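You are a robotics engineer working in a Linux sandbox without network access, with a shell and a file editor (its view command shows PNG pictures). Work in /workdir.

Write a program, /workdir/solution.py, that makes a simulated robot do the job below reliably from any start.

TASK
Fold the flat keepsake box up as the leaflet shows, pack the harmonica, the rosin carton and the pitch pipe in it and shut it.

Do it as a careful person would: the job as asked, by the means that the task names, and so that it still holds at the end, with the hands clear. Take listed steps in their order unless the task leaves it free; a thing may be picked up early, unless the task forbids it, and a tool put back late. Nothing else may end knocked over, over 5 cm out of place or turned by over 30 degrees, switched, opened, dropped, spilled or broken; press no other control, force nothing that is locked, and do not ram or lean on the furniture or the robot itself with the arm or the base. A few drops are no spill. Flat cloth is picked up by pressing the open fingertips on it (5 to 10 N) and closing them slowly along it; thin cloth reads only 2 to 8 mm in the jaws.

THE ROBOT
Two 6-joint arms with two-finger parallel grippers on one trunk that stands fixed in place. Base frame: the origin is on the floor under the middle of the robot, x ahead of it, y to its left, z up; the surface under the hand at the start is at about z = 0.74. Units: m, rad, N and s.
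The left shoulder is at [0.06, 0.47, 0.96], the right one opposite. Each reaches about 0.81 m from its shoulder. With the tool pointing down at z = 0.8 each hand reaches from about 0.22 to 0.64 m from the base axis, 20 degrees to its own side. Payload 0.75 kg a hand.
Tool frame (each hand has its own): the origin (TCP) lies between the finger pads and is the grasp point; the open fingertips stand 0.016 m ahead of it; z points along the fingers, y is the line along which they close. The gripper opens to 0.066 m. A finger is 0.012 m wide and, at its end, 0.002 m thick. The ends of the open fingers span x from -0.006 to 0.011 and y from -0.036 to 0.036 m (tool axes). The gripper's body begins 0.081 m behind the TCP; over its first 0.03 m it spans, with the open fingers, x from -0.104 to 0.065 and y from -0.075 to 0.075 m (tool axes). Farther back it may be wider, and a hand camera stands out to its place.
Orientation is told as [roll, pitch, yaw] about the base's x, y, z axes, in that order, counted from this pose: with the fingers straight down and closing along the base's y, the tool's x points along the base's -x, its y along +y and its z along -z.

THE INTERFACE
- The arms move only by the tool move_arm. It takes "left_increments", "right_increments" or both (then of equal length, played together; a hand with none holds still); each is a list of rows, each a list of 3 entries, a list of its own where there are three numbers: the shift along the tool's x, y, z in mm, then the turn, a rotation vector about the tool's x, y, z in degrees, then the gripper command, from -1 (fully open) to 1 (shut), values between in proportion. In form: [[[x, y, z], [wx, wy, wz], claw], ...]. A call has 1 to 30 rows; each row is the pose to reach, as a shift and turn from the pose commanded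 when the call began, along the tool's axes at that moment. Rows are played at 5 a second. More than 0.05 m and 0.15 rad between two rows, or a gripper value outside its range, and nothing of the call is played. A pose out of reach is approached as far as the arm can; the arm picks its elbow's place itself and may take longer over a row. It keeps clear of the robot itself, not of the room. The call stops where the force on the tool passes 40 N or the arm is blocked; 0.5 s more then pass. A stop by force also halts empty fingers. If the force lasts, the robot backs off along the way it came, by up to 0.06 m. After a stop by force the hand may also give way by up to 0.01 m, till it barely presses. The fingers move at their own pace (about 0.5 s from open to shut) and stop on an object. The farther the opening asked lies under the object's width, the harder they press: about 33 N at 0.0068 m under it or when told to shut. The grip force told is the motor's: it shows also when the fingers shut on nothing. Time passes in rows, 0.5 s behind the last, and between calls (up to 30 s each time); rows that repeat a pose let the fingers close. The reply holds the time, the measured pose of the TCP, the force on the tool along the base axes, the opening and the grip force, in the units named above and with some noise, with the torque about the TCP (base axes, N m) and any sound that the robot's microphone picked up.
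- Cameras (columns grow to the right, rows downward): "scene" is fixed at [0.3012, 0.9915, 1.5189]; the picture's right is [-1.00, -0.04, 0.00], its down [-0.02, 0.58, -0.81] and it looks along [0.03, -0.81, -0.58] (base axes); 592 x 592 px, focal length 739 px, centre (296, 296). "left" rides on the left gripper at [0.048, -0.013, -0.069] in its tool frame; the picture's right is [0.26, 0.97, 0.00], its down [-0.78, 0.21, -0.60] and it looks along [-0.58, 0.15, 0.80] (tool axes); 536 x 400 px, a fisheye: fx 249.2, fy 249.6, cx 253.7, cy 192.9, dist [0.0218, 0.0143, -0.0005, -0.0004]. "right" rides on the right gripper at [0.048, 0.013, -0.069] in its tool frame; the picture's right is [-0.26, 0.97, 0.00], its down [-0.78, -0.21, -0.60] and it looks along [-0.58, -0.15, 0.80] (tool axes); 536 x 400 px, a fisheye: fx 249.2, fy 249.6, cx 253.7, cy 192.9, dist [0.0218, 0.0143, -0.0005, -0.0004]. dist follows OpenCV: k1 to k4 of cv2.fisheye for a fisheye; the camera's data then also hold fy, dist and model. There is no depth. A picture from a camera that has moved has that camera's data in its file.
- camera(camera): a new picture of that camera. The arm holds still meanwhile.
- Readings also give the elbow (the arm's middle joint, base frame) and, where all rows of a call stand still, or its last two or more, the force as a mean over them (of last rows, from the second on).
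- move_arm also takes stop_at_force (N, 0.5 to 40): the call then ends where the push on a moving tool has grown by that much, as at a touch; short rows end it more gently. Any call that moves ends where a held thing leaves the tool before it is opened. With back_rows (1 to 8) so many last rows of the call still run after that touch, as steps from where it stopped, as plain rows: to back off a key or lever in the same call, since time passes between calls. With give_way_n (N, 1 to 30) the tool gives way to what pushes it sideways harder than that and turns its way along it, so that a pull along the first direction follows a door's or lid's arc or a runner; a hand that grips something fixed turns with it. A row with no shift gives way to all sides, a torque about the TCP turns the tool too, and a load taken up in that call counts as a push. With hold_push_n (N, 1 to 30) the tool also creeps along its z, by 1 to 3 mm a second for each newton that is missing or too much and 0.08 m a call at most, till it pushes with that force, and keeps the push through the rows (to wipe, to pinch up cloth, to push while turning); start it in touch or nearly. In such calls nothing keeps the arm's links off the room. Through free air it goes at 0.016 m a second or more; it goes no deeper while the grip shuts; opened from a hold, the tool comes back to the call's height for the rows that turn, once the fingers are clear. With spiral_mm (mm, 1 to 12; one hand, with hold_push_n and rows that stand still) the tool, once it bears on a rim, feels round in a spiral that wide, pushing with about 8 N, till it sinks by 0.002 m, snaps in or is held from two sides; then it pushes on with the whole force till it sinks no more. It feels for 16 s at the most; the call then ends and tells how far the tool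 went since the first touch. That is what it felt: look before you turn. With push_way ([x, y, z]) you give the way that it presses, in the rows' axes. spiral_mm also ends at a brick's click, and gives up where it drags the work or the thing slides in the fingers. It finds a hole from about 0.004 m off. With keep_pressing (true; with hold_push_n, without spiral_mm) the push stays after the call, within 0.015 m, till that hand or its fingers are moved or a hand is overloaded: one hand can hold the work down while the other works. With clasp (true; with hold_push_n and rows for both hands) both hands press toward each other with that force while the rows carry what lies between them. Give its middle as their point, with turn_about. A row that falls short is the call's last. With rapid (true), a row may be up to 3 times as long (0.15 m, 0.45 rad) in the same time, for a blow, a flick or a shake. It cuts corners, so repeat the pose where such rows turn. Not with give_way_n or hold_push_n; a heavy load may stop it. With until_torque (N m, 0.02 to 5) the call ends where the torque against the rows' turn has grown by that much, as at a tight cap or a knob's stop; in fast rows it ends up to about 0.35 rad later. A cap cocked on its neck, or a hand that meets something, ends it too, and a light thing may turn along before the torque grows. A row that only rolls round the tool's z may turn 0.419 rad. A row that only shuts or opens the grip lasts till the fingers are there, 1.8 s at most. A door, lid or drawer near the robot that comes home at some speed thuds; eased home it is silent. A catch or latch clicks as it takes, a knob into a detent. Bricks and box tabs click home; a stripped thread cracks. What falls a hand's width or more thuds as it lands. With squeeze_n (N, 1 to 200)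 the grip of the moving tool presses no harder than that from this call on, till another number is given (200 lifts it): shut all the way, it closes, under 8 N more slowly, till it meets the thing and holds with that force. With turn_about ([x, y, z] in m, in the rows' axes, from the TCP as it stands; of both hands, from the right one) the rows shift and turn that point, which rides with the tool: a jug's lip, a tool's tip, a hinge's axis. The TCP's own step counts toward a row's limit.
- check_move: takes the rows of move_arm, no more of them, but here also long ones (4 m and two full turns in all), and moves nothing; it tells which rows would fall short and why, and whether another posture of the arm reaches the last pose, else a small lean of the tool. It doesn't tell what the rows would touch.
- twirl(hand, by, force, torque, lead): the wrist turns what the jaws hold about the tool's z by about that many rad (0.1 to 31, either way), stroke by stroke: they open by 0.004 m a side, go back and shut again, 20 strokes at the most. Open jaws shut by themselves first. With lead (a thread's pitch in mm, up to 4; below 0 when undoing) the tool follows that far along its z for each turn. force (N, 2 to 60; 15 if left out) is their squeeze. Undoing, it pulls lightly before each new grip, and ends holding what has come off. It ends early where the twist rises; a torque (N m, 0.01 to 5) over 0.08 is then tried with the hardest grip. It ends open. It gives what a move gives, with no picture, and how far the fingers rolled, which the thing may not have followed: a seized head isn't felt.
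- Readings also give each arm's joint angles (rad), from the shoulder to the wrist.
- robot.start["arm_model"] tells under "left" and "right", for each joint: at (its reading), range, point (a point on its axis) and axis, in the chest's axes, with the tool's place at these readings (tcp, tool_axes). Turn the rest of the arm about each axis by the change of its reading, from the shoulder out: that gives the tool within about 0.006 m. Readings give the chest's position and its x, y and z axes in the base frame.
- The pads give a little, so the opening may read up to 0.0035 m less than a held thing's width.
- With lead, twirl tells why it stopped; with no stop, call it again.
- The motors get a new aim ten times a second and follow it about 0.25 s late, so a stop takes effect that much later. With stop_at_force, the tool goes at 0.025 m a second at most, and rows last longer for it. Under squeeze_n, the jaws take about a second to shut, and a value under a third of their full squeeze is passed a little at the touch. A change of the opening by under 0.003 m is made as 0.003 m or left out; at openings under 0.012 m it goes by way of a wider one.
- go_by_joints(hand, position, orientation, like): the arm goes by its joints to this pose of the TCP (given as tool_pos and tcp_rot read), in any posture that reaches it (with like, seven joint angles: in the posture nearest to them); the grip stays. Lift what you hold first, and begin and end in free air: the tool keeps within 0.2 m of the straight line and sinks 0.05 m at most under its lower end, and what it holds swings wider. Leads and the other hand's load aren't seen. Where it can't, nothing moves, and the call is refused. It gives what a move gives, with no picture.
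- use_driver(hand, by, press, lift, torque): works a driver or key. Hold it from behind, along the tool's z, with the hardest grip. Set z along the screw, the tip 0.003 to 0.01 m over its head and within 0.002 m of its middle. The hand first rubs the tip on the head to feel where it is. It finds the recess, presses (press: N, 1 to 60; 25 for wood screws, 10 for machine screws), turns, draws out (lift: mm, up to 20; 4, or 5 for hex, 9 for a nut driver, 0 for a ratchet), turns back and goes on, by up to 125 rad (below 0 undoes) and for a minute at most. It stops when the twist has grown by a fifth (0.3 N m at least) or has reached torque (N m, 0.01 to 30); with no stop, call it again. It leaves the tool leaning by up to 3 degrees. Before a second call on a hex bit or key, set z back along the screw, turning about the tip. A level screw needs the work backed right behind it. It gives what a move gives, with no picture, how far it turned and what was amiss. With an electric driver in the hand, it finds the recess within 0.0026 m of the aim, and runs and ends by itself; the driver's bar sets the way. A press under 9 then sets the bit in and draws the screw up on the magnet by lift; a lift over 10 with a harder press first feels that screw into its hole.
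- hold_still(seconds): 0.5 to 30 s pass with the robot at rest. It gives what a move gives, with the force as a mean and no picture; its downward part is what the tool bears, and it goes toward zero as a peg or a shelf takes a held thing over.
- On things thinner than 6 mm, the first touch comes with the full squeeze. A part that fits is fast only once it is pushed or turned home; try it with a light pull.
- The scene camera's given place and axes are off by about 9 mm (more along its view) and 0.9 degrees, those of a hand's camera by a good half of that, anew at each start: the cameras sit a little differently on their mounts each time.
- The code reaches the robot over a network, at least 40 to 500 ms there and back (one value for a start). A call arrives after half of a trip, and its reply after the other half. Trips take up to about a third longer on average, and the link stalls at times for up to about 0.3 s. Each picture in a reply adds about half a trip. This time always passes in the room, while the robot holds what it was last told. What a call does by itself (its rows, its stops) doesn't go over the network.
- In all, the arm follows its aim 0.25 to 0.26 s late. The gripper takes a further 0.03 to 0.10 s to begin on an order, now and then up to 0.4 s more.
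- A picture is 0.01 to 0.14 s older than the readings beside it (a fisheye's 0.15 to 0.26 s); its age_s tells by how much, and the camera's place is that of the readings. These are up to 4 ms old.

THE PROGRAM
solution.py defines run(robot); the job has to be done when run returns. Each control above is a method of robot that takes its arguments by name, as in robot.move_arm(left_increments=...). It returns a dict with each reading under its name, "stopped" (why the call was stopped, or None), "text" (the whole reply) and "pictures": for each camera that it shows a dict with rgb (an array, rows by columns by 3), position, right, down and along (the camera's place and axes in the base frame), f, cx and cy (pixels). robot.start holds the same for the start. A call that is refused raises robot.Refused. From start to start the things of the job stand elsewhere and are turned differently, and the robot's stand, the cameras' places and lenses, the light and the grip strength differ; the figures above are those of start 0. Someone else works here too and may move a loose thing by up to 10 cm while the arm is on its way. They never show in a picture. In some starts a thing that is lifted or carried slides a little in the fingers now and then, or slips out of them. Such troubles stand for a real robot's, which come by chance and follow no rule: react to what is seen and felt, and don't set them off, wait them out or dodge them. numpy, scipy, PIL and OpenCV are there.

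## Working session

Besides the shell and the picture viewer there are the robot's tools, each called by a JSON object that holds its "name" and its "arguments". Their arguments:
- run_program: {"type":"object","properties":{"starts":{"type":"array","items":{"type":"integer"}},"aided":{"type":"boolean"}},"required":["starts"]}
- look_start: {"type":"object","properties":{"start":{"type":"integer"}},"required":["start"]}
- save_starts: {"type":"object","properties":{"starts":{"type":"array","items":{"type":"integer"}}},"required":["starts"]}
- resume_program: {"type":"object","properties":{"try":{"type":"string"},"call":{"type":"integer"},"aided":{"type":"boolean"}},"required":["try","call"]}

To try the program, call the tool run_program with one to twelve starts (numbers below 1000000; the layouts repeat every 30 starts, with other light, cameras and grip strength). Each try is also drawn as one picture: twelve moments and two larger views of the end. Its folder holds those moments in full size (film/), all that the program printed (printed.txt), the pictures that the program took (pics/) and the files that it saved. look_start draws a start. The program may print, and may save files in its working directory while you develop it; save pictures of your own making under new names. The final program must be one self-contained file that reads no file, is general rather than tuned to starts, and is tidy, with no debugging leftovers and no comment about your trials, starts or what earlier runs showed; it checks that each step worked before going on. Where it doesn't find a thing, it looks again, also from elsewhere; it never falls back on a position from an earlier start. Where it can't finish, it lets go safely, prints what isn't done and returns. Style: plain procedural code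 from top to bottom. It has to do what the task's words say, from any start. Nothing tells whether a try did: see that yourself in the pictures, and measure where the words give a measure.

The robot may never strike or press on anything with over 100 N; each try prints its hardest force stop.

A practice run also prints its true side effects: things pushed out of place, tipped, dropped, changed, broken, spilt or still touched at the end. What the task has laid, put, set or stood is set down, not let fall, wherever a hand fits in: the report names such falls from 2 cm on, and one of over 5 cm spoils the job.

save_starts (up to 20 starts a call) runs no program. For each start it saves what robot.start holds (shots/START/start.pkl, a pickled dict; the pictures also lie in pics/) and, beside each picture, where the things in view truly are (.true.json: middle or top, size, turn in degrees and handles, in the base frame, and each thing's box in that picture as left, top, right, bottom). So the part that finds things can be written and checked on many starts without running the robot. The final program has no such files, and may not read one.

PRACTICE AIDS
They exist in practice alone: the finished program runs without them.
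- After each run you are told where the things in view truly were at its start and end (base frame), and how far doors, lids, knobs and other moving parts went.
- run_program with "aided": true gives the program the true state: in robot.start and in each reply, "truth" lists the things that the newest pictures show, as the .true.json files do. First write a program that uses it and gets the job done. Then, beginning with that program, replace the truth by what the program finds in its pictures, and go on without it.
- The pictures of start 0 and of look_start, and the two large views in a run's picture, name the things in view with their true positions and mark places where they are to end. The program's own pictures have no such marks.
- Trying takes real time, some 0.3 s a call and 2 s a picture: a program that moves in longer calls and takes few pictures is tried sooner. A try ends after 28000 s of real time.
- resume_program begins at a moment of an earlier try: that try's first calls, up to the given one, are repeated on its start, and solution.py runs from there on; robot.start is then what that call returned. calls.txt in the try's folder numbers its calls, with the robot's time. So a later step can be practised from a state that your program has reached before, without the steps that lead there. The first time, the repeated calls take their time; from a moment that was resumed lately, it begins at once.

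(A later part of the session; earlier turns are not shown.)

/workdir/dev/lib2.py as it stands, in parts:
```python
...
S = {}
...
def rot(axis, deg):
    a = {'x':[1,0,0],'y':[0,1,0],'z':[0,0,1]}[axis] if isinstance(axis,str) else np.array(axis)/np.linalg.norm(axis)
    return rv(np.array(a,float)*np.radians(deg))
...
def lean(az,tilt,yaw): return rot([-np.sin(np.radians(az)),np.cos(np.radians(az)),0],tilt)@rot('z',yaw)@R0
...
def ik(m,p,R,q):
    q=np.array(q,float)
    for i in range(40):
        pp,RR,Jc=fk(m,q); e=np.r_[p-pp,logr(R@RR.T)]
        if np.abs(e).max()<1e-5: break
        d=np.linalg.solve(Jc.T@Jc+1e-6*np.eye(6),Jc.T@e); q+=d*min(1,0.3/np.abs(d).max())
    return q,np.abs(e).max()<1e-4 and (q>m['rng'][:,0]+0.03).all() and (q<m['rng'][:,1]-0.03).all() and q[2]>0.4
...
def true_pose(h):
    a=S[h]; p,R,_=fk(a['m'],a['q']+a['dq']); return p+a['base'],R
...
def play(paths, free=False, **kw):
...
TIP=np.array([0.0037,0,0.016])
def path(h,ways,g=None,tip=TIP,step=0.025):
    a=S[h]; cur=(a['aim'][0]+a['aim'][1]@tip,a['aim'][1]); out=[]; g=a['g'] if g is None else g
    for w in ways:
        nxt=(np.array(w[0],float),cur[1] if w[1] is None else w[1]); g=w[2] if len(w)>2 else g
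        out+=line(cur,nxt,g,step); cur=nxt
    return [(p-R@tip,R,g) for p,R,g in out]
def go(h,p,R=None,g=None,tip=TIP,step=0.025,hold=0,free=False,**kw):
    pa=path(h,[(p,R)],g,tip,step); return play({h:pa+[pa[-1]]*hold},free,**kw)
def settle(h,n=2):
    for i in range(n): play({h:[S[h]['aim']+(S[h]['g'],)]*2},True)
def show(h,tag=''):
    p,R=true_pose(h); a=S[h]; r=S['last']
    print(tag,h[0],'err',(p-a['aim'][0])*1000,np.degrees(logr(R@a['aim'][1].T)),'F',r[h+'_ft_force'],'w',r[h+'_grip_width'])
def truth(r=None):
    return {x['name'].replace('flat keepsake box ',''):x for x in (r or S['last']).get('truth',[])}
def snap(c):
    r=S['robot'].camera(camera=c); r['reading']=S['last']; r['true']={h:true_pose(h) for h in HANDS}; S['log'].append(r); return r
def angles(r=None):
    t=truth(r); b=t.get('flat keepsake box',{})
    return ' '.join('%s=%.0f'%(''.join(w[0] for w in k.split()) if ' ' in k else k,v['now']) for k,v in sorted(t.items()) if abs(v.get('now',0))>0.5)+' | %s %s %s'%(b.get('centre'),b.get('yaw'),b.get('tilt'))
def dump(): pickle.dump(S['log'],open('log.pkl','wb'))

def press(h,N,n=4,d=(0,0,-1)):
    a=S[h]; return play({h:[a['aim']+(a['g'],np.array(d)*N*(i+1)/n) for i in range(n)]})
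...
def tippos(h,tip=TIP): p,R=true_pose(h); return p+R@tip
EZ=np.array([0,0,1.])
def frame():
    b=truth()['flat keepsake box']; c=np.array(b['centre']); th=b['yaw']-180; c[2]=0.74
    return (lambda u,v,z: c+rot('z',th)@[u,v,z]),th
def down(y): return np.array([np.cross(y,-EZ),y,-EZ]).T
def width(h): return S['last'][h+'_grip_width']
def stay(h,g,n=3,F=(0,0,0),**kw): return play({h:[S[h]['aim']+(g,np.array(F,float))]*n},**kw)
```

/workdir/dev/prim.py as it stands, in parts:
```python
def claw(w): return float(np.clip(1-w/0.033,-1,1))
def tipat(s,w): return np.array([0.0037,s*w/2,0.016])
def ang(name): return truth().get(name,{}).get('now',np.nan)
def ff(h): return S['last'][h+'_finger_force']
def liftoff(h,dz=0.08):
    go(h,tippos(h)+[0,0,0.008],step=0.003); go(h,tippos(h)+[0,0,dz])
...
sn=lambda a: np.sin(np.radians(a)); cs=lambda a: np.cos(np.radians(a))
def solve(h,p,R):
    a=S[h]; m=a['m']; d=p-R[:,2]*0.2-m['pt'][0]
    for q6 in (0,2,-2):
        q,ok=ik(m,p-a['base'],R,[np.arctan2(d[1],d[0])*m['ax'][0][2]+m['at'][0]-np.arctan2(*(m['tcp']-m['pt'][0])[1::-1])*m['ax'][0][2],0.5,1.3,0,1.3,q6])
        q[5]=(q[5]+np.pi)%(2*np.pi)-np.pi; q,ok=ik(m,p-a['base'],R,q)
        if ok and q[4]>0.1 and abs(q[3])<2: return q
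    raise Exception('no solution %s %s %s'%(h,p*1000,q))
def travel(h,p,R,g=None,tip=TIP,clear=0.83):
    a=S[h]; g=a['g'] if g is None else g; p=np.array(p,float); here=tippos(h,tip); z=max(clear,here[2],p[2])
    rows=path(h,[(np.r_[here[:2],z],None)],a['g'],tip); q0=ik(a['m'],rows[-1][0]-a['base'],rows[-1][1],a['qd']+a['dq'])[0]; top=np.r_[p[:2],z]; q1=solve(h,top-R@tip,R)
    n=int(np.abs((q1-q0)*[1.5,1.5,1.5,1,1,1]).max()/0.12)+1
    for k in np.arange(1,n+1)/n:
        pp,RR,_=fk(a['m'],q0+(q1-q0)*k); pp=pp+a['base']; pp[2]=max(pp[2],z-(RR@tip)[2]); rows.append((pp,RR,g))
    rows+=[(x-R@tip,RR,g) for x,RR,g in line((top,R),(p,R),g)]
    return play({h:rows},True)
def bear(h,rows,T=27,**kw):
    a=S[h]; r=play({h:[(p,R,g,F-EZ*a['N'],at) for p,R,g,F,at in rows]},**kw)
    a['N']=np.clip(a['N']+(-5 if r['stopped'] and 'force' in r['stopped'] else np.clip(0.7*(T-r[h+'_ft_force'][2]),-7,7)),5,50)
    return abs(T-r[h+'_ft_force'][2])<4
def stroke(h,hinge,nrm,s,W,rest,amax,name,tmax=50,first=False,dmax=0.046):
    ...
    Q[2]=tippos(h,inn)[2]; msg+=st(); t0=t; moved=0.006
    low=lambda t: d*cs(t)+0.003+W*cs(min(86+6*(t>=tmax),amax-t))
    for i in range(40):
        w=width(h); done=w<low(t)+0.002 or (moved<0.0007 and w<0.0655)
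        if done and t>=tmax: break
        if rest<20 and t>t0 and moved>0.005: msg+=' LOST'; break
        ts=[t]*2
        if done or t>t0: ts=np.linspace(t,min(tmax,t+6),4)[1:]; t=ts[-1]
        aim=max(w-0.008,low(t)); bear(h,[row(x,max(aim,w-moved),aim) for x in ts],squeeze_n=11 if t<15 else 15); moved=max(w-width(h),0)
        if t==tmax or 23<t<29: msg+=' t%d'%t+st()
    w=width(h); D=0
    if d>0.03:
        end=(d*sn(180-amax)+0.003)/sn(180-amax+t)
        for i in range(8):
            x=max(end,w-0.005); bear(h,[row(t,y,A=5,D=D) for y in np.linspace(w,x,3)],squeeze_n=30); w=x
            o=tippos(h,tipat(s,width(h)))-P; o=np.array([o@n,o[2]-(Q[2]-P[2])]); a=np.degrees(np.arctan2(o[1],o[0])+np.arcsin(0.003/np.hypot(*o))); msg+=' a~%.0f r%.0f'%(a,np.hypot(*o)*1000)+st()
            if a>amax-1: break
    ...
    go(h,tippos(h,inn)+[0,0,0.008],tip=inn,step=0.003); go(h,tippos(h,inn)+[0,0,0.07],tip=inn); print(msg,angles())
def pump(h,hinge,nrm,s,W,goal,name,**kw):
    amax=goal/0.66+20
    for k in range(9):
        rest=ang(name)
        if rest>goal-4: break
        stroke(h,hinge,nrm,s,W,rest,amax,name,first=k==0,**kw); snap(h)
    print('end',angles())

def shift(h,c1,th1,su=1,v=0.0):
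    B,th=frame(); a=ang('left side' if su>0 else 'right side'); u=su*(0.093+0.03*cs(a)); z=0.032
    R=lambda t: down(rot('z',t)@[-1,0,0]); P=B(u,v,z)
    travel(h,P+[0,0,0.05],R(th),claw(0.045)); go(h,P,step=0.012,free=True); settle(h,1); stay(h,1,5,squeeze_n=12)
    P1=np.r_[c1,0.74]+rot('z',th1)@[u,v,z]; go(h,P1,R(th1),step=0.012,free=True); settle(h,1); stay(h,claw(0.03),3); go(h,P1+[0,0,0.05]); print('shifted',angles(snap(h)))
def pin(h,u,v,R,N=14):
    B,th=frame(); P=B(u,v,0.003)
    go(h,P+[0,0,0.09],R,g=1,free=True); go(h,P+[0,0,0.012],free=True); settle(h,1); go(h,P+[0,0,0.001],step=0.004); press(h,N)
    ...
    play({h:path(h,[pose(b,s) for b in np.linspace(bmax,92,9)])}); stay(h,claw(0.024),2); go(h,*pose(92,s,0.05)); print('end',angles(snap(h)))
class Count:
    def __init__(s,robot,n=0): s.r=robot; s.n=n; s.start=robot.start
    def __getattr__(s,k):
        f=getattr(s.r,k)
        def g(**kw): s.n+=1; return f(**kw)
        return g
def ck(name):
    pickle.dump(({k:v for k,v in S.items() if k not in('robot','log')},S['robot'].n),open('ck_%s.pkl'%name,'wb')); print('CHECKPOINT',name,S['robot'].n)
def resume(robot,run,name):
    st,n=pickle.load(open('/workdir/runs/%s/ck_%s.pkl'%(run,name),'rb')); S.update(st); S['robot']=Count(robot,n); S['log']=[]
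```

{"name": "resume_program", "arguments": {"try": "037_start19", "call": 128, "aided": true}}

```text
start 19: the program ran to its end; ended at 385 s after 142 calls; force stops 2, the hardest at 40 N; side effects: none; picture: runs/039_start19/film.png
truly, at the start (base frame, m): flat keepsake box middle [0.386, -0.026, 0.741], turned 179.0 degrees; harmonica middle [0.341, 0.387, 0.749], turned -59.0 degrees; flat keepsake box inside top [0.386, -0.027, 0.743], turned 179.0 degrees; rosin carton middle [0.276, 0.246, 0.749], turned -162.0 degrees; pitch pipe middle [0.443, 0.278, 0.748], turned 76.0 degrees; flat keepsake box right side middle [0.269, -0.023, 0.741], turned to 0.0 degrees (shut 90.0, open 0.0); flat keepsake box right front ear middle [0.272, 0.1, 0.741], turned to -0.0 degrees (shut 90.0, open 0.0); flat keepsake box front wall middle [0.389, 0.097, 0.741], turned to -0.0 degrees (shut 90.0, open 0.0); flat keepsake box wall top middle [0.39, 0.125, 0.741], turned to -0.0 degrees (shut 90.0, open 0.0); flat keepsake box inner wall middle [0.39, 0.154, 0.741], turned to 0.0 degrees (shut 90.0, open 0.0); flat keepsake box right back ear middle [0.266, -0.144, 0.741], turned to 0.0 degrees (shut 90.0, open 0.0); flat keepsake box back wall middle [0.383, -0.148, 0.741], turned to -0.0 degrees (shut 90.0, open 0.0); flat keepsake box left side middle [0.503, -0.029, 0.741], turned to 0.0 degrees (shut 90.0, open 0.0); flat keepsake box left front ear middle [0.506, 0.094, 0.741], turned to -0.0 degrees (shut 90.0, open 0.0); flat keepsake box left back ear middle [0.5, -0.15, 0.741], turned to 0.0 degrees (shut 90.0, open 0.0); flat keepsake box right lid wing middle [0.272, -0.265, 0.741], turned to 0.0 degrees (shut 90.0, open 0.0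)
truly, at the end (base frame, m): flat keepsake box middle [0.424, -0.232, 0.742], turned -179.0 degrees; harmonica middle [0.341, 0.387, 0.749], turned -59.0 degrees; flat keepsake box inside top [0.424, -0.234, 0.743], turned -179.0 degrees; rosin carton middle [0.276, 0.246, 0.749], turned -162.0 degrees; pitch pipe middle [0.443, 0.278, 0.748], turned 76.0 degrees; flat keepsake box right side middle [0.33, -0.233, 0.767], turned to 84.2 degrees (shut 90.0, open 0.0); flat keepsake box right back ear middle [0.327, -0.354, 0.766], turned to -9.2 degrees (shut 90.0, open 0.0); flat keepsake box right front ear middle [0.324, -0.111, 0.766], turned to -9.2 degrees (shut 90.0, open 0.0); flat keepsake box back wall middle [0.426, -0.354, 0.742], turned to 0.0 degrees (shut 90.0, open 0.0); flat keepsake box left side middle [0.518, -0.231, 0.767], turned to 83.9 degrees (shut 90.0, open 0.0); flat keepsake box front wall middle [0.423, -0.11, 0.742], turned to 0.1 degrees (shut 90.0, open 0.0); flat keepsake box wall top middle [0.422, -0.081, 0.742], turned to 0.0 degrees (shut 90.0, open 0.0); flat keepsake box left back ear middle [0.525, -0.352, 0.766], turned to -10.7 degrees (shut 90.0, open 0.0); flat keepsake box inner wall middle [0.422, -0.052, 0.742], turned to -0.0 degrees (shut 90.0, open 0.0); flat keepsake box left front ear middle [0.522, -0.109, 0.766], turned to -10.7 degrees (shut 90.0, open 0.0); flat keepsake box right lid wing middle [0.32, -0.476, 0.742], turned to 0.1 degrees (shut 90.0, open 0.0)
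truly, parts that move: flat keepsake box right side turns from 90 (shut) to 0 (open) degrees: 0 at the start, 0 to 144.7 on the way, 84.2 at the end; flat keepsake box right front ear turns from 90 (shut) to 0 (open) degrees: -0 at the start, -22.8 to -0 on the way, -9.2 at the end; flat keepsake box front wall turns from 90 (shut) to 0 (open) degrees: -0 at the start, -0 to 0.2 on the way, 0.1 at the end; flat keepsake box wall top turns from 90 (shut) to 0 (open) degrees: -0 at the start, -0 to -0 on the way, 0 at the end; flat keepsake box inner wall turns from 90 (shut) to 0 (open) degrees: 0 at the start, 0 to 0 on the way, -0 at the end; flat keepsake box right back ear turns from 90 (shut) to 0 (open) degrees: 0 at the start, -22.8 to 0 on the way, -9.2 at the end; flat keepsake box back wall turns from 90 (shut) to 0 (open) degrees: -0 at the start, -0 to 0.1 on the way, 0 at the end; flat keepsake box left side turns from 90 (shut) to 0 (open) degrees: 0 at the start, 0 to 84.6 on the way, 83.9 at the end
right side rest -0 d 9 [a0 in-7 c0 w66 f0 z27] t27 [a8 in-7 c1 w48 f0 z24] LOST lbe=-11 lfe=-11 ls=84 rs=8 | [0.408, -0.235, 0.742] 180.0 0
STOPPED stopped in row 3 (right hand): the force on the tool passed its limit at 40 N (the reading [5.2, 3.1, -2.3]
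right side rest 8 d 9 [a8 in-8 c0 w66 f2 z25] t27 [a40 in-5 c1 w53 f12 z27] LOST lbe=-11 lfe=-11 ls=84 rs=17 | [0.41, -0.235, 0.742] 180.0 0
STOPPED stopped in row 3 (right hand): the force on the tool passed its limit at 40 N (the reading [1.8, 0.5, -1.6]
right side rest 17 d 10 [a17 in-11 c0 w66 f0 z24] t24 [a45 in-10 c1 w55 f13 z30] LOST lbe=-11 lfe=-11 ls=84 rs=21 | [0.415, -0.234, 0.741] 180.0 0
right side rest 21 d 11 [a21 in-10 c0 w66 f1 z25] t24 [a49 in-7 c1 w50 f13 z30] t50 [a71 in-0 c-8 w44 f14 z27] lbe=-11 lfe=-11 ls=84 rs=36 | [0.423, -0.233, 0.742] 180.0 0
right side rest 36 d 16 [a36 in-16 c0 w66 f0 z25] t24 [a104 in-16 c0 w20 f0 z29] t50 [a136 in-18 c1 w12 f1 z26] lbe=-11 lfe=-11 ls=84 rbe=-1 rfe=-1 rs=74 | [0.423, -0.232, 0.742] 180.0 0
STOPPED stopped in row 3 (right hand): the held thing left the tool; the commanded pose is now the [1.2, -0.1, 2.4]
STOPPED stopped in row 1 (right hand): the held thing left the tool; the commanded pose is now the [0.6, -0.5, 1.3]
right side rest 74 d 43 [a74 in-44 c1 w66 f1 z23] t24 [a103 in-44 c2 w47 f0 z29] t50 [a141 in-45 c2 w27 f0 z29] a~151 r35 [a145 in-44 c-1 w25 f3 z20] lbe=-11 lfe=-11 ls=84 rbe=-9 rfe=-9 rs=84 | [0.424, -0.232, 0.742] -179.0 0
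end lbe=-11 lfe=-11 ls=84 rbe=-9 rfe=-9 rs=84 | [0.424, -0.232, 0.742] -179.0 0
CHECKPOINT sides 270
```

```bash
cd /workdir; python3 - <<'E'
s=open('dev/prim.py').read()
i=s.index('def pin('); j=s.index('class Count')
new='''def pin(h,u,v,R,T=16):
    B,th=frame(); P=B(u,v,0.003)
    travel(h,P+[0,0,0.04],R,1); go(h,P+[0,0,0.012],free=True); settle(h,1); go(h,P+[0,0,0.001],step=0.004); press(h,12); S[h]['N']=16; a=S[h]['aim']
    for i in range(5):
        if bear(h,[a+(1,0*EZ,TIP)]*2,T): break
def ear(h,su,sv,bmax=150):
    B,th=frame(); side='left' if su>0 else 'right'; name=side+(' front' if sv>0 else ' back')+' ear'; b0=ang(name); sa=ang(side+' side')
    U=rot('z',th)@[su,0,0]; V=rot('z',th)@[0,sv,0]; up=U*cs(sa)+EZ*sn(sa); inw=-U*sn(sa)+EZ*cs(sa); H=B(su*0.0915,sv*0.0932,0.0015)+up*0.0495; R=down(rot('z',th)@[-1,0,0])
    at=lambda b: H+(V*cs(b)+inw*sn(b))*0.037-EZ*0.012
    F=lambda b: (inw*cs(b)-V*sn(b))*np.clip(1+(b-b0)/40,0,4.5)
    travel(h,at(b0-34)+[0,0,0.03],R,1,clear=0.815); go(h,at(b0-34),step=0.01,free=True); settle(h,1); msg=name+' %.0f'%b0
    play({h:[(at(b)-R@TIP,R,1,F(b+15)) for b in np.arange(b0-30,bmax-30,10)]}); aim=bmax-22; 
    for i in range(6):
        play({h:[(at(aim)-R@TIP,R,1,F(bmax))]*2}); o=tippos(h)+EZ*0.012-H; r=np.hypot(o@V,o@inw); b=np.degrees(np.arctan2(o@inw,o@V)+np.arcsin(0.010/r)); msg+=' [%.0f~%.0f r%.0f z%.0f]'%(ang(name),b,r*1000,o@up*1000)
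        if b>bmax-2: break
        aim+=min(12,bmax-b)
    play({h:path(h,[(at(b),R) for b in np.linspace(bmax-30,55,7)]+[(at(55)+EZ*0.035,R)])}); print(msg,angles())
'''
s=s[:i]+new+s[j:]
s=s.replace("np.clip(0.7*(T-r[h+'_ft_force'][2]),-7,7)","np.clip(0.7*min(T-r[h+'_ft_force'][2],34-np.linalg.norm(r[h+'_ft_force'])),-7,7)")
open('dev/prim.py','w').write(s)
E
cat > dev/e14.py <<'E'
def run(robot):
    resume(robot,'039_start19','sides'); h='right'
    shift(h,(0.375,-0.26),0); ck('shifted')
    pin('left',0,0.19,lean(100,40,0)); show('left')
    for su,sv in ((1,-1),(-1,-1),(-1,1),(1,1)):
        go(h,frame()[0](0,0,0.1)); snap(h); ear(h,su,sv)
    snap(h); snap('scene'); ck('ears'); dump()
E
cat dev/lib2.py dev/prim.py dev/e14.py > solution.py
```

```text
(no output)
```

{"name": "resume_program", "arguments": {"try": "039_start19", "call": 270, "aided": true}}

```text
start 19: the program ran to its end; ended at 476 s after 51 calls; force stops 2, the hardest at 40 N; side effects: flat box inner is still touched; picture: runs/040_start19/film.png
truly, at the start (base frame, m): flat keepsake box middle [0.386, -0.026, 0.741], turned 179.0 degrees; harmonica middle [0.341, 0.387, 0.749], turned -59.0 degrees; flat keepsake box inside top [0.386, -0.027, 0.743], turned 179.0 degrees; rosin carton middle [0.276, 0.246, 0.749], turned -162.0 degrees; pitch pipe middle [0.443, 0.278, 0.748], turned 76.0 degrees; flat keepsake box right side middle [0.269, -0.023, 0.741], turned to 0.0 degrees (shut 90.0, open 0.0); flat keepsake box right front ear middle [0.272, 0.1, 0.741], turned to -0.0 degrees (shut 90.0, open 0.0); flat keepsake box front wall middle [0.389, 0.097, 0.741], turned to -0.0 degrees (shut 90.0, open 0.0); flat keepsake box wall top middle [0.39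, 0.125, 0.741], turned to -0.0 degrees (shut 90.0, open 0.0); flat keepsake box inner wall middle [0.39, 0.154, 0.741], turned to 0.0 degrees (shut 90.0, open 0.0); flat keepsake box right back ear middle [0.266, -0.144, 0.741], turned to 0.0 degrees (shut 90.0, open 0.0); flat keepsake box back wall middle [0.383, -0.148, 0.741], turned to -0.0 degrees (shut 90.0, open 0.0); flat keepsake box left side middle [0.503, -0.029, 0.741], turned to 0.0 degrees (shut 90.0, open 0.0); flat keepsake box left front ear middle [0.506, 0.094, 0.741], turned to -0.0 degrees (shut 90.0, open 0.0); flat keepsake box left back ear middle [0.5, -0.15, 0.741], turned to 0.0 degrees (shut 90.0, open 0.0); flat keepsake box right lid wing middle [0.272, -0.265, 0.741], turned to 0.0 degrees (shut 90.0, open 0.0)
truly, at the end (base frame, m): flat keepsake box middle [0.378, -0.252, 0.742], turned -180.0 degrees; harmonica middle [0.341, 0.387, 0.749], turned -59.0 degrees; flat keepsake box inside top [0.378, -0.254, 0.743], turned -180.0 degrees; rosin carton middle [0.276, 0.246, 0.749], turned -162.0 degrees; pitch pipe middle [0.443, 0.278, 0.748], turned 76.0 degrees; flat keepsake box inner wall middle [0.377, -0.073, 0.741], turned to 0.1 degrees (shut 90.0, open 0.0); flat keepsake box wall top middle [0.377, -0.101, 0.741], turned to -0.0 degrees (shut 90.0, open 0.0); flat keepsake box left front ear middle [0.472, -0.129, 0.767], turned to -2.0 degrees (shut 90.0, open 0.0); flat keepsake box front wall middle [0.377, -0.13, 0.742], turned to -0.1 degrees (shut 90.0, open 0.0); flat keepsake box right front ear middle [0.284, -0.13, 0.767], turned to 2.0 degrees (shut 90.0, open 0.0); flat keepsake box left side middle [0.472, -0.252, 0.767], turned to 84.6 degrees (shut 90.0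, open 0.0); flat keepsake box right side middle [0.284, -0.253, 0.767], turned to 84.2 degrees (shut 90.0, open 0.0); flat keepsake box left back ear middle [0.472, -0.373, 0.767], turned to 0.8 degrees (shut 90.0, open 0.0); flat keepsake box back wall middle [0.379, -0.374, 0.742], turned to 0.1 degrees (shut 90.0, open 0.0); flat keepsake box right back ear middle [0.284, -0.375, 0.767], turned to -0.5 degrees (shut 90.0, open 0.0); box leaflet middle [0.759, -0.119, 0.873], turned -92.0 degrees
truly, parts that move: flat keepsake box right side turns from 90 (shut) to 0 (open) degrees: 0 at the start, 0 to 144.7 on the way, 84.2 at the end; flat keepsake box right front ear turns from 90 (shut) to 0 (open) degrees: -0 at the start, -22.8 to 2.1 on the way, 2 at the end; flat keepsake box front wall turns from 90 (shut) to 0 (open) degrees: -0 at the start, -0.5 to 0.2 on the way, -0.1 at the end; flat keepsake box wall top turns from 90 (shut) to 0 (open) degrees: -0 at the start, -0.1 to 0.3 on the way, -0 at the end; flat keepsake box inner wall turns from 90 (shut) to 0 (open) degrees: 0 at the start, 0 to 0.1 on the way, 0.1 at the end; flat keepsake box right back ear turns from 90 (shut) to 0 (open) degrees: 0 at the start, -22.8 to 1.9 on the way, -0.5 at the end; flat keepsake box back wall turns from 90 (shut) to 0 (open) degrees: -0 at the start, -0.1 to 0.1 on the way, 0.1 at the end; flat keepsake box left side turns from 90 (shut) to 0 (open) degrees: 0 at the start, 0 to 111.3 on the way, 84.6 at the end
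shifted lbe=-11 lfe=-11 ls=85 rbe=-9 rfe=-9 rs=84 | [0.379, -0.254, 0.742] -180.0 0
CHECKPOINT shifted 279
 l err [-0.4  1.1  0.7] [ 0.6 -0.1 -0.5] F [-2.0, 2.2, 15.4] w 0.0
left back ear -11 [2~153 r33 z4] lbe=2 lfe=-11 ls=85 rbe=-9 rfe=-9 | [0.375, -0.252, 0.742] 180.0 0
right back ear -9 [1~159 r32 z-2] lbe=2 lfe=-11 rbe=2 rfe=-9 rs=84 | [0.379, -0.252, 0.742] -179.0 0
right front ear -9 [2~157 r32 z-1] lbe=2 lfe=-11 ls=84 rfe=2 rs=84 | [0.38, -0.252, 0.742] -179.0 0
left front ear -11 [2~169 r38 z1] lbe=1 lfe=-2 ls=85 rfe=2 rs=84 | [0.378, -0.252, 0.742] -180.0 0
CHECKPOINT ears 321
```

```bash
cd /workdir; python3 - <<'E'
s=open('dev/prim.py').read()
i=s.index('def ear('); j=s.index('class Count')
new='''def reachable(h,poses):
    try: q=solve(h,poses[0][0]-poses[0][1]@TIP,poses[0][1])
    except Exception: return False
    for p,R in poses:
        q,ok=ik(S[h]['m'],p-R@TIP,R,q)
        if not ok or abs(q[5])>2.95: return False
    return True
def ear(h,su,sv,bmax=152):
    B,th=frame(); side='left' if su>0 else 'right'; name=side+(' front' if sv>0 else ' back')+' ear'; b0=ang(name); sa=ang(side+' side')
    U=rot('z',th)@[su,0,0]; V=rot('z',th)@[0,sv,0]; H=B(su*(0.0915+0.04*cs(sa)),sv*0.0932,0.031)
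    def pose(b,s):
        d=V*cs(b)-U*sn(b); return H+d*0.038-U*0.04*cs(sa)*min(1,b/60),down(s*np.cross(EZ,d))
    bs=np.linspace(b0,bmax,int((bmax-b0)/7)+2)
    s=[s for s in (1,-1) if reachable(h,[pose(b,s) for b in bs])][0]; p,R=pose(b0,s)
    travel(h,p+EZ*0.04,R,claw(0.04),clear=0.815); go(h,p,step=0.012,free=True); settle(h,1); stay(h,1,4,squeeze_n=30); msg='%s %.0f s%d w%.1f'%(name,b0,s,width(h)*1000)
    def st():
        p,R=true_pose(h); y=s*R[:,1]; d=np.cross(y,EZ); return ' [%.0f/%.0f side%.0f w%.1f e%s]'%(ang(name),np.degrees(np.arctan2(-d@U,d@V)),ang(side+' side'),width(h)*1000,(p-S[h]['aim'][0])*1000)
    for part in np.array_split(bs,3):
        play({h:path(h,[pose(b,s) for b in part])}); msg+=st()
    play({h:path(h,[pose(b,s) for b in np.linspace(bmax,88,9)])}); stay(h,claw(0.02),2); go(h,pose(88,s)[0]+EZ*0.04); print(msg,angles())
'''
s=s[:i]+new+s[j:]
open('dev/prim.py','w').write(s)
E
cat > dev/e14.py <<'E'
def run(robot):
    resume(robot,'040_start19','shifted'); h='right'
    pin('left',0,0.19,lean(100,40,0)); show('left')
    for su,sv in ((1,-1),(-1,-1),(-1,1),(1,1)):
        go(h,frame()[0](0,0,0.1)); snap(h); ear(h,su,sv)
    snap(h); snap('scene'); ck('ears'); dump()
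E
cat dev/lib2.py dev/prim.py dev/e14.py > solution.py
```

```text
(no output)
```

{"name": "resume_program", "arguments": {"try": "040_start19", "call": 279, "aided": true}}

```text
start 19: the program ran to its end; ended at 532 s after 58 calls; force stops 0; side effects: flat box inner is still touched; picture: runs/041_start19/film.png
truly, at the start (base frame, m): flat keepsake box middle [0.386, -0.026, 0.741], turned 179.0 degrees; harmonica middle [0.341, 0.387, 0.749], turned -59.0 degrees; flat keepsake box inside top [0.386, -0.027, 0.743], turned 179.0 degrees; rosin carton middle [0.276, 0.246, 0.749], turned -162.0 degrees; pitch pipe middle [0.443, 0.278, 0.748], turned 76.0 degrees; flat keepsake box right side middle [0.269, -0.023, 0.741], turned to 0.0 degrees (shut 90.0, open 0.0); flat keepsake box right front ear middle [0.272, 0.1, 0.741], turned to -0.0 degrees (shut 90.0, open 0.0); flat keepsake box front wall middle [0.389, 0.097, 0.741], turned to -0.0 degrees (shut 90.0, open 0.0); flat keepsake box wall top middle [0.39, 0.125, 0.741], turned to -0.0 degrees (shut 90.0, open 0.0); flat keepsake box inner wall middle [0.39, 0.154, 0.741], turned to 0.0 degrees (shut 90.0, open 0.0); flat keepsake box right back ear middle [0.266, -0.144, 0.741], turned to 0.0 degrees (shut 90.0, open 0.0); flat keepsake box back wall middle [0.383, -0.148, 0.741], turned to -0.0 degrees (shut 90.0, open 0.0); flat keepsake box left side middle [0.503, -0.029, 0.741], turned to 0.0 degrees (shut 90.0, open 0.0); flat keepsake box left front ear middle [0.506, 0.094, 0.741], turned to -0.0 degrees (shut 90.0, open 0.0); flat keepsake box left back ear middle [0.5, -0.15, 0.741], turned to 0.0 degrees (shut 90.0, open 0.0); flat keepsake box right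 lid wing middle [0.272, -0.265, 0.741], turned to 0.0 degrees (shut 90.0, open 0.0)
truly, at the end (base frame, m): flat keepsake box middle [0.378, -0.253, 0.742], turned -180.0 degrees; harmonica middle [0.341, 0.387, 0.749], turned -59.0 degrees; flat keepsake box inside top [0.378, -0.254, 0.743], turned -180.0 degrees; rosin carton middle [0.276, 0.246, 0.749], turned -162.0 degrees; pitch pipe middle [0.443, 0.278, 0.748], turned 76.0 degrees; flat keepsake box inner wall middle [0.377, -0.073, 0.741], turned to 0.1 degrees (shut 90.0, open 0.0); flat keepsake box wall top middle [0.377, -0.102, 0.741], turned to -0.1 degrees (shut 90.0, open 0.0); flat keepsake box left front ear middle [0.443, -0.153, 0.77], turned to 79.1 degrees (shut 90.0, open 0.0); flat keepsake box front wall middle [0.377, -0.13, 0.742], turned to -0.0 degrees (shut 90.0, open 0.0); flat keepsake box left side middle [0.472, -0.252, 0.767], turned to 84.4 degrees (shut 90.0, open 0.0); flat keepsake box right front ear middle [0.312, -0.154, 0.77], turned to 78.8 degrees (shut 90.0, open 0.0); flat keepsake box right side middle [0.284, -0.253, 0.767], turned to 84.7 degrees (shut 90.0, open 0.0); flat keepsake box left back ear middle [0.445, -0.351, 0.77], turned to 79.0 degrees (shut 90.0, open 0.0); flat keepsake box right back ear middle [0.313, -0.352, 0.769], turned to 79.1 degrees (shut 90.0, open 0.0); flat keepsake box back wall middle [0.379, -0.375, 0.741], turned to -0.0 degrees (shut 90.0, open 0.0); box leaflet middle [0.759, -0.119, 0.873], turned -92.0 degrees
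truly, parts that move: flat keepsake box right side turns from 90 (shut) to 0 (open) degrees: 0 at the start, 0 to 93.1 on the way, 84.7 at the end; flat keepsake box right front ear turns from 90 (shut) to 0 (open) degrees: -0 at the start, -9.2 to 150.5 on the way, 78.8 at the end; flat keepsake box front wall turns from 90 (shut) to 0 (open) degrees: -0 at the start, -3.2 to 1.6 on the way, -0 at the end; flat keepsake box wall top turns from 90 (shut) to 0 (open) degrees: -0 at the start, -0.1 to 0.9 on the way, -0.1 at the end; flat keepsake box inner wall turns from 90 (shut) to 0 (open) degrees: 0 at the start, 0 to 1.7 on the way, 0.1 at the end; flat keepsake box right back ear turns from 90 (shut) to 0 (open) degrees: 0 at the start, -10.4 to 151 on the way, 79.1 at the end; flat keepsake box back wall turns from 90 (shut) to 0 (open) degrees: -0 at the start, -2 to 0.7 on the way, -0 at the end; flat keepsake box left side turns from 90 (shut) to 0 (open) degrees: 0 at the start, 0 to 92 on the way, 84.4 at the end
 l err [0.2 0.7 0.7] [ 0.2 -0.5 -0.6] F [-0.8, -1.8, 16.1] w 0.0
left back ear -11 s-1 w1.8 [43/43 side91 w1.8 e[ 0.1 -0.2 -0.4]] [98/98 side90 w1.8 e[0.4 0.6 0.3]] [152/152 side90 w1.8 e[-0.2  1.8  0.4]] lbe=79 lfe=-11 ls=85 rbe=-9 rfe=-9 | [0.378, -0.253, 0.742] -180.0 0
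right back ear -9 s1 w1.8 [45/45 side92 w1.8 e[1.2 0.6 1.7]] [93/95 side92 w2.2 e[-0.3 -4.9  1.4]] [151/151 side93 w2.0 e[ 1.6 -4.   1.4]] lbe=79 lfe=-11 rbe=79 rfe=-9 rs=84 | [0.378, -0.253, 0.742] -180.0 0
right front ear -9 s1 w1.8 [44/44 side90 w1.8 e[-1.7 -0.5  0. ]] [98/98 side90 w1.8 e[-1.8  0.1  0.1]] [150/151 side90 w1.8 e[-0.2 -0.1 -0.1]] lbe=79 lfe=-11 ls=85 rbe=79 rfe=79 rs=85 | [0.378, -0.253, 0.742] -180.0 0
left front ear -11 s-1 w2.0 [43/43 side91 w1.8 e[-2.2  1.9 -0.7]] [97/98 side92 w1.8 e[-1.6  1.5 -0.7]] [151/152 side92 w1.8 e[-1.9  2.2  0.9]] lbe=79 lfe=79 ls=84 rbe=79 rfe=79 rs=85 | [0.378, -0.253, 0.742] -180.0 0
CHECKPOINT ears 337
```

```bash
cd /workdir; python3 - <<'E'
s=open('dev/prim.py').read()
s=s.replace("def ang(name): return truth()","def ang(name): return ang('inner wall')+ang('wall top') if name=='inner' else truth()")
s=s.replace("def pump(h,hinge,nrm,s,W,goal,name,**kw):\n    amax=goal/0.66+20","def pump(h,hinge,nrm,s,W,goal,name,amax=None,**kw):\n    amax=amax or goal/0.66+20")
open('dev/prim.py','w').write(s)
E
cat > dev/e14.py <<'E'
def run(robot):
    resume(robot,'041_start19','ears'); h='right'
    liftoff('left'); go('left',[0.35,0.15,0.95])
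    pump(h,(0,0.151),(0,1),1,0.0526,50,'inner',amax=125,tmax=47); ck('inner')
    snap('scene'); dump()
E
cat dev/lib2.py dev/prim.py dev/e14.py > solution.py
cat > dev/chain.py <<'E'
import numpy as np
from scipy.optimize import fsolve
k=0.55*np.pi/180
def M(a,p0): return k*(a-max(p0,0.6*(a-14.5)))
e=lambda a: np.array([np.cos(np.radians(a)),np.sin(np.radians(a))])
def pts(h1,h2,h3,r): A=51*e(h1); B=A+6.7*e(h1+h2); return A,B,B+r*e(h1+h2+h3)+1.5*e(h1+h2+h3-90)
cr=lambda a,b:a[0]*b[1]-a[1]*b[0]
for p in (13,30):
  for fr in (0,20):
    print('rest each',p,'friction angle',fr); p1=0; x=np.array([1.,p+1,p+1,0.2])
    for psi in np.arange(2*p+15,271,20):
        def f(x):
            A,B,T=pts(*x[:3],35); F=x[3]*e(psi+90-fr)
            return [cr(T,F)/1000-M(x[0],p1)-max(0,x[0]-90)*0.5,cr(T-A,F)/1000-M(x[1],p),cr(T-B,F)/1000-M(x[2],p),(sum(x[:3])-psi)/100]
        x=fsolve(f,x); p1=max(p1,0.6*(x[0]-14.5)); print('  psi',psi,np.round(x,1),np.round(pts(*x[:3],35)[2]))
E
python3 dev/chain.py
```

```text
rest each 13 friction angle 0
  psi 41 [ 7.9 16.9 16.3  0.9] [84. 32.]
  psi 61 [19.2 21.5 20.2  2. ] [72. 51.]
  psi 81 [32.9 25.  23.2  2.8] [53. 68.]
  psi 101 [45.7 28.8 26.5  3.7] [32. 78.]
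  psi 121 [57.2 33.3 30.5  4.8] [11. 80.]
  psi 141 [56.2 46.9 37.9  6.5] [ 1. 72.]
  psi 161 [30.3 69.1 61.5  9.1] [10. 45.]
  psi 181 [ 6.6 87.8 86.6 11.9] [15. 13.]
  psi 201 [  4.5  96.1 100.3  13.4] [16. -1.]
  psi 221 [  9.4 101.4 110.1  14.5] [21. -7.]
  psi 241 [ 17.4 105.5 118.1  15.3] [27. -9.]
  psi 261 [ 27.3 108.8 124.9  16.1] [34. -6.]
rest each 13 friction angle 20
  psi 41 [ 8.3 16.7 16.1  0.9] [84. 32.]
  psi 61 [20.8 20.8 19.5  1.9] [71. 52.]
  psi 81 [35.5 23.7 21.9  2.6] [52. 70.]
  psi 101 [49.9 26.7 24.4  3.3] [29. 80.]
  psi 121 [63.8 30.  27.2  4.1] [ 5. 83.]
  psi 141 [77.2 33.6 30.2  4.9] [-17.  79.]
  psi 161 [86.8 40.4 33.8  6. ] [-34.  69.]
  psi 181 [81.8 55.6 43.6  7.5] [-33.  56.]
  psi 201 [42.4 85.  73.6 11. ] [ 0. 29.]
  psi 221 [ 20.2 102.9  97.9  13.8] [17.  1.]
  psi 241 [ 20.6 110.1 110.3  15.2] [25. -7.]
  psi 261 [ 26.7 114.8 119.5  16.2] [33. -7.]
rest each 30 friction angle 0
  psi 75 [ 6.6 34.5 33.9  1.1] [66. 44.]
  psi 95 [13.6 41.4 40.   2.7] [52. 52.]
  psi 115 [19.5 48.8 46.6  4.6] [37. 56.]
  psi 135 [12.2 62.8 60.   8.2] [28. 43.]
  psi 155 [-14.2  85.8  83.5  11.5] [20. 10.]
  psi 175 [-18.4  95.   98.4  13.2] [15. -5.]
  psi 195 [-14.3 100.7 108.6  14.3] [ 16. -14.]
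  psi 215 [ -6.7 104.9 116.8  15.2] [ 20. -18.]
  psi 235 [  2.9 108.3 123.8  16. ] [ 27. -19.]
  psi 255 [ 13.7 111.3 130.   16.6] [ 35. -16.]
rest each 30 friction angle 20
  psi 75 [ 7.6 34.1 33.4  1. ] [66. 45.]
  psi 95 [17.8 39.3 37.8  2.3] [51. 56.]
  psi 115 [30.3 43.4 41.3  3.3] [33. 64.]
  psi 135 [40.8 48.5 45.7  4.5] [15. 66.]
  psi 155 [45.7 56.5 52.7  6.5] [ 3. 59.]
  psi 175 [21.7 82.5 70.8 10.6] [11. 30.]
  psi 195 [ -4.1 102.2  96.8  13.6] [16. -5.]
  psi 215 [ -4.3 109.8 109.6  15.1] [ 20. -16.]
  psi 235 [  1.6 114.5 118.9  16.2] [ 27. -20.]
  psi 255 [ 10.3 118.1 126.6  17.1] [ 36. -19.]
```

{"name": "resume_program", "arguments": {"try": "041_start19", "call": 337, "aided": true}}

```text
start 19: the program ran to its end; ended at 664 s after 92 calls; force stops 0; side effects: none; picture: runs/042_start19/film.png
truly, at the start (base frame, m): flat keepsake box middle [0.386, -0.026, 0.741], turned 179.0 degrees; harmonica middle [0.341, 0.387, 0.749], turned -59.0 degrees; flat keepsake box inside top [0.386, -0.027, 0.743], turned 179.0 degrees; rosin carton middle [0.276, 0.246, 0.749], turned -162.0 degrees; pitch pipe middle [0.443, 0.278, 0.748], turned 76.0 degrees; flat keepsake box right side middle [0.269, -0.023, 0.741], turned to 0.0 degrees (shut 90.0, open 0.0); flat keepsake box right front ear middle [0.272, 0.1, 0.741], turned to -0.0 degrees (shut 90.0, open 0.0); flat keepsake box front wall middle [0.389, 0.097, 0.741], turned to -0.0 degrees (shut 90.0, open 0.0); flat keepsake box wall top middle [0.39, 0.125, 0.741], turned to -0.0 degrees (shut 90.0, open 0.0); flat keepsake box inner wall middle [0.39, 0.154, 0.741], turned to 0.0 degrees (shut 90.0, open 0.0); flat keepsake box right back ear middle [0.266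, -0.144, 0.741], turned to 0.0 degrees (shut 90.0, open 0.0); flat keepsake box back wall middle [0.383, -0.148, 0.741], turned to -0.0 degrees (shut 90.0, open 0.0); flat keepsake box left side middle [0.503, -0.029, 0.741], turned to 0.0 degrees (shut 90.0, open 0.0); flat keepsake box left front ear middle [0.506, 0.094, 0.741], turned to -0.0 degrees (shut 90.0, open 0.0); flat keepsake box left back ear middle [0.5, -0.15, 0.741], turned to 0.0 degrees (shut 90.0, open 0.0); flat keepsake box right lid wing middle [0.272, -0.265, 0.741], turned to 0.0 degrees (shut 90.0, open 0.0)
truly, at the end (base frame, m): flat keepsake box middle [0.385, -0.273, 0.742], turned -175.0 degrees; harmonica middle [0.341, 0.387, 0.749], turned -59.0 degrees; flat keepsake box inside top [0.385, -0.275, 0.743], turned -175.0 degrees; rosin carton middle [0.276, 0.246, 0.749], turned -162.0 degrees; pitch pipe middle [0.443, 0.278, 0.748], turned 76.0 degrees; flat keepsake box inner wall middle [0.371, -0.107, 0.764], turned to 60.4 degrees (shut 90.0, open 0.0); flat keepsake box wall top middle [0.372, -0.122, 0.742], turned to 1.4 degrees (shut 90.0, open 0.0); flat keepsake box front wall middle [0.374, -0.151, 0.742], turned to -0.0 degrees (shut 90.0, open 0.0); flat keepsake box left front ear middle [0.442, -0.169, 0.77], turned to 78.9 degrees (shut 90.0, open 0.0); flat keepsake box right front ear middle [0.311, -0.18, 0.77], turned to 78.5 degrees (shut 90.0, open 0.0); flat keepsake box left side middle [0.479, -0.265, 0.767], turned to 84.4 degrees (shut 90.0, open 0.0); flat keepsake box right side middle [0.291, -0.281, 0.767], turned to 84.6 degrees (shut 90.0, open 0.0); flat keepsake box left back ear middle [0.459, -0.366, 0.77], turned to 78.5 degrees (shut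 90.0, open 0.0); flat keepsake box right back ear middle [0.328, -0.377, 0.77], turned to 78.5 degrees (shut 90.0, open 0.0); flat keepsake box back wall middle [0.396, -0.395, 0.741], turned to 0.0 degrees (shut 90.0, open 0.0); box leaflet middle [0.759, -0.119, 0.873], turned -92.0 degrees
truly, parts that move: flat keepsake box right side turns from 90 (shut) to 0 (open) degrees: 0 at the start, 0 to 93.1 on the way, 84.6 at the end; flat keepsake box right front ear turns from 90 (shut) to 0 (open) degrees: -0 at the start, -9.2 to 150.5 on the way, 78.5 at the end; flat keepsake box front wall turns from 90 (shut) to 0 (open) degrees: -0 at the start, -3.2 to 1.6 on the way, -0 at the end; flat keepsake box wall top turns from 90 (shut) to 0 (open) degrees: -0 at the start, -0.2 to 13.5 on the way, 1.4 at the end; flat keepsake box inner wall turns from 90 (shut) to 0 (open) degrees: 0 at the start, 0 to 111.7 on the way, 60.4 at the end; flat keepsake box right back ear turns from 90 (shut) to 0 (open) degrees: 0 at the start, -10.4 to 151 on the way, 78.5 at the end; flat keepsake box back wall turns from 90 (shut) to 0 (open) degrees: -0 at the start, -2 to 0.7 on the way, 0 at the end; flat keepsake box left side turns from 90 (shut) to 0 (open) degrees: 0 at the start, 0 to 92 on the way, 84.4 at the end
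inner rest 0 d 7 [a0 in-5 c0 w66 f0 z24] t27 [a31 in-5 c0 w55 f15 z27] LOST iw=2 lbe=79 lfe=79 ls=84 rbe=79 rfe=79 rs=85 wt=1 | [0.379, -0.253, 0.742] -180.0 0
inner rest 3 d 7 [a3 in-6 c0 w66 f0 z25] t26 [a35 in-6 c-2 w56 f14 z25] t47 [a52 in4 c-8 w45 f16 z29] iw=23 lbe=79 lfe=79 ls=84 rbe=79 rfe=79 rs=85 | [0.382, -0.262, 0.742] -177.0 0
inner rest 22 d 10 [a23 in-10 c0 w65 f1 z25] t24 [a49 in-3 c-3 w48 f12 z26] t47 [a69 in3 c-10 w41 f13 z29] iw=33 lbe=78 lfe=79 ls=84 rbe=78 rfe=78 rs=85 | [0.385, -0.273, 0.742] -175.0 0
inner rest 33 d 14 [a33 in-12 c0 w64 f1 z25] t24 [a102 in-12 c0 w21 f0 z27] t47 [a121 in-12 c0 w21 f0 z28] iw=60 lbe=78 lfe=79 ls=84 rbe=78 rfe=78 rs=85 wt=1 | [0.385, -0.273, 0.742] -175.0 0
end iw=60 lbe=78 lfe=79 ls=84 rbe=78 rfe=78 rs=85 wt=1 | [0.385, -0.273, 0.742] -175.0 0
CHECKPOINT inner 428
```

```bash
cd /workdir; python3 - <<'E'
s=open('dev/prim.py').read()
s=s.replace("squeeze_n=11 if t<15 else 15)","squeeze_n=11 if rest<25 else 15)")
s=s.replace("class Count",'''e2=lambda a: np.array([cs(a),sn(a)])
def roll(h,s=1):
    B,th=frame(); V=rot('z',th)@[0,1,0]; O=B(0,0.0967,0.0015); X=lambda p: O+V*p[0]+EZ*p[1]; f0=ang('inner'); g0=ang('front wall')
    RR=lambda lam: rot(np.cross(EZ,V),lam)@down(s*V)
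    def row(h1,f,dv=0):
        psi=h1+f; E=0.051*e2(h1)+0.0067*e2(h1+f*0.4)+0.0492*e2(psi); T=E-0.012*e2(max(psi,75))+0.003*e2(max(psi,75)-90)+[dv,0]
        lam=np.clip((262-psi)*0.55,0,40); w=np.clip((0.003-T[0])/cs(lam),0.010,0.066) if h1>=88 else np.clip((psi-70)*0.0007,0,0.05)
        return X(T)-RR(lam)@tipat(-s,w),RR(lam),claw(w),(V*cs(psi+90)+EZ*sn(psi+90))*3*(dv==0),tipat(-s,w)
    p,R,g,F,at=row(g0,f0,0.015); travel(h,p+R@TIP+EZ*0.04+V*0.01,R,1); go(h,p+R@TIP,step=0.01,free=True); settle(h,1); bias=S[h]['bias'].copy()
    way=[(g0+14*k,f0+27*k) for k in (0,0.25,0.5,0.75,1)]+[(x,f0+27) for x in np.linspace(g0+20,90,14)]+[(90,x) for x in np.arange(f0+33,180,6)]+[(90,180)]
    for i in range(0,len(way),3):
        rows=[row(*x) for x in way[i:i+3]]; r=play({h:rows},True,squeeze_n=30); p,R=true_pose(h)
        print('%.0f %.0f:'%way[i:i+3][-1],'%.0f %.0f %.0f'%(ang('front wall'),ang('wall top'),ang('inner wall')),'ears %.0f %.0f sides %.0f'%(ang('left front ear'),ang('right front ear'),ang('left side')),'err',(p-S[h]['aim'][0])*1000,'w%.0f f%.0f'%(width(h)*1000,ff(h)),r[h+'_ft_force'],truth()['flat keepsake box']['centre'])
        if i%9==0: snap(h); snap('scene')
    stay(h,1,5); print(angles(),width(h)); snap(h); S[h]['bias']=bias
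class Count''')
open('dev/prim.py','w').write(s)
E
cat > dev/e14.py <<'E'
def run(robot):
    resume(robot,'041_start19','ears'); h='right'
    liftoff('left'); go('left',[0.35,0.15,0.95])
    pump(h,(0,0.151),(0,1),1,0.0526,20,'inner',amax=62,tmax=47)
    shift(h,(0.31,-0.15),0); ck('inner')
    B,th=frame(); pin(h,0,-0.03,rot('x',30)@down(np.array([-1.,0,0])),22); ck('pinned')
    snap('scene'); roll('left'); ck('rolled'); h='left'
    stay(h,claw(0.035),3); go(h,tippos(h)+[0,0,0.06]); print(angles(snap(h)))
    snap('scene'); dump()
E
cat dev/lib2.py dev/prim.py dev/e14.py > solution.py; python3 - <<'E'
import numpy as np
exec(open('/workdir/dev/lib2.py').read())
print(rot('x',30)@down(np.array([-1.,0,0])))
E
```

```text
[[ 0.  -1.   0. ]
 [-0.9  0.   0.5]
 [-0.5  0.  -0.9]]
```

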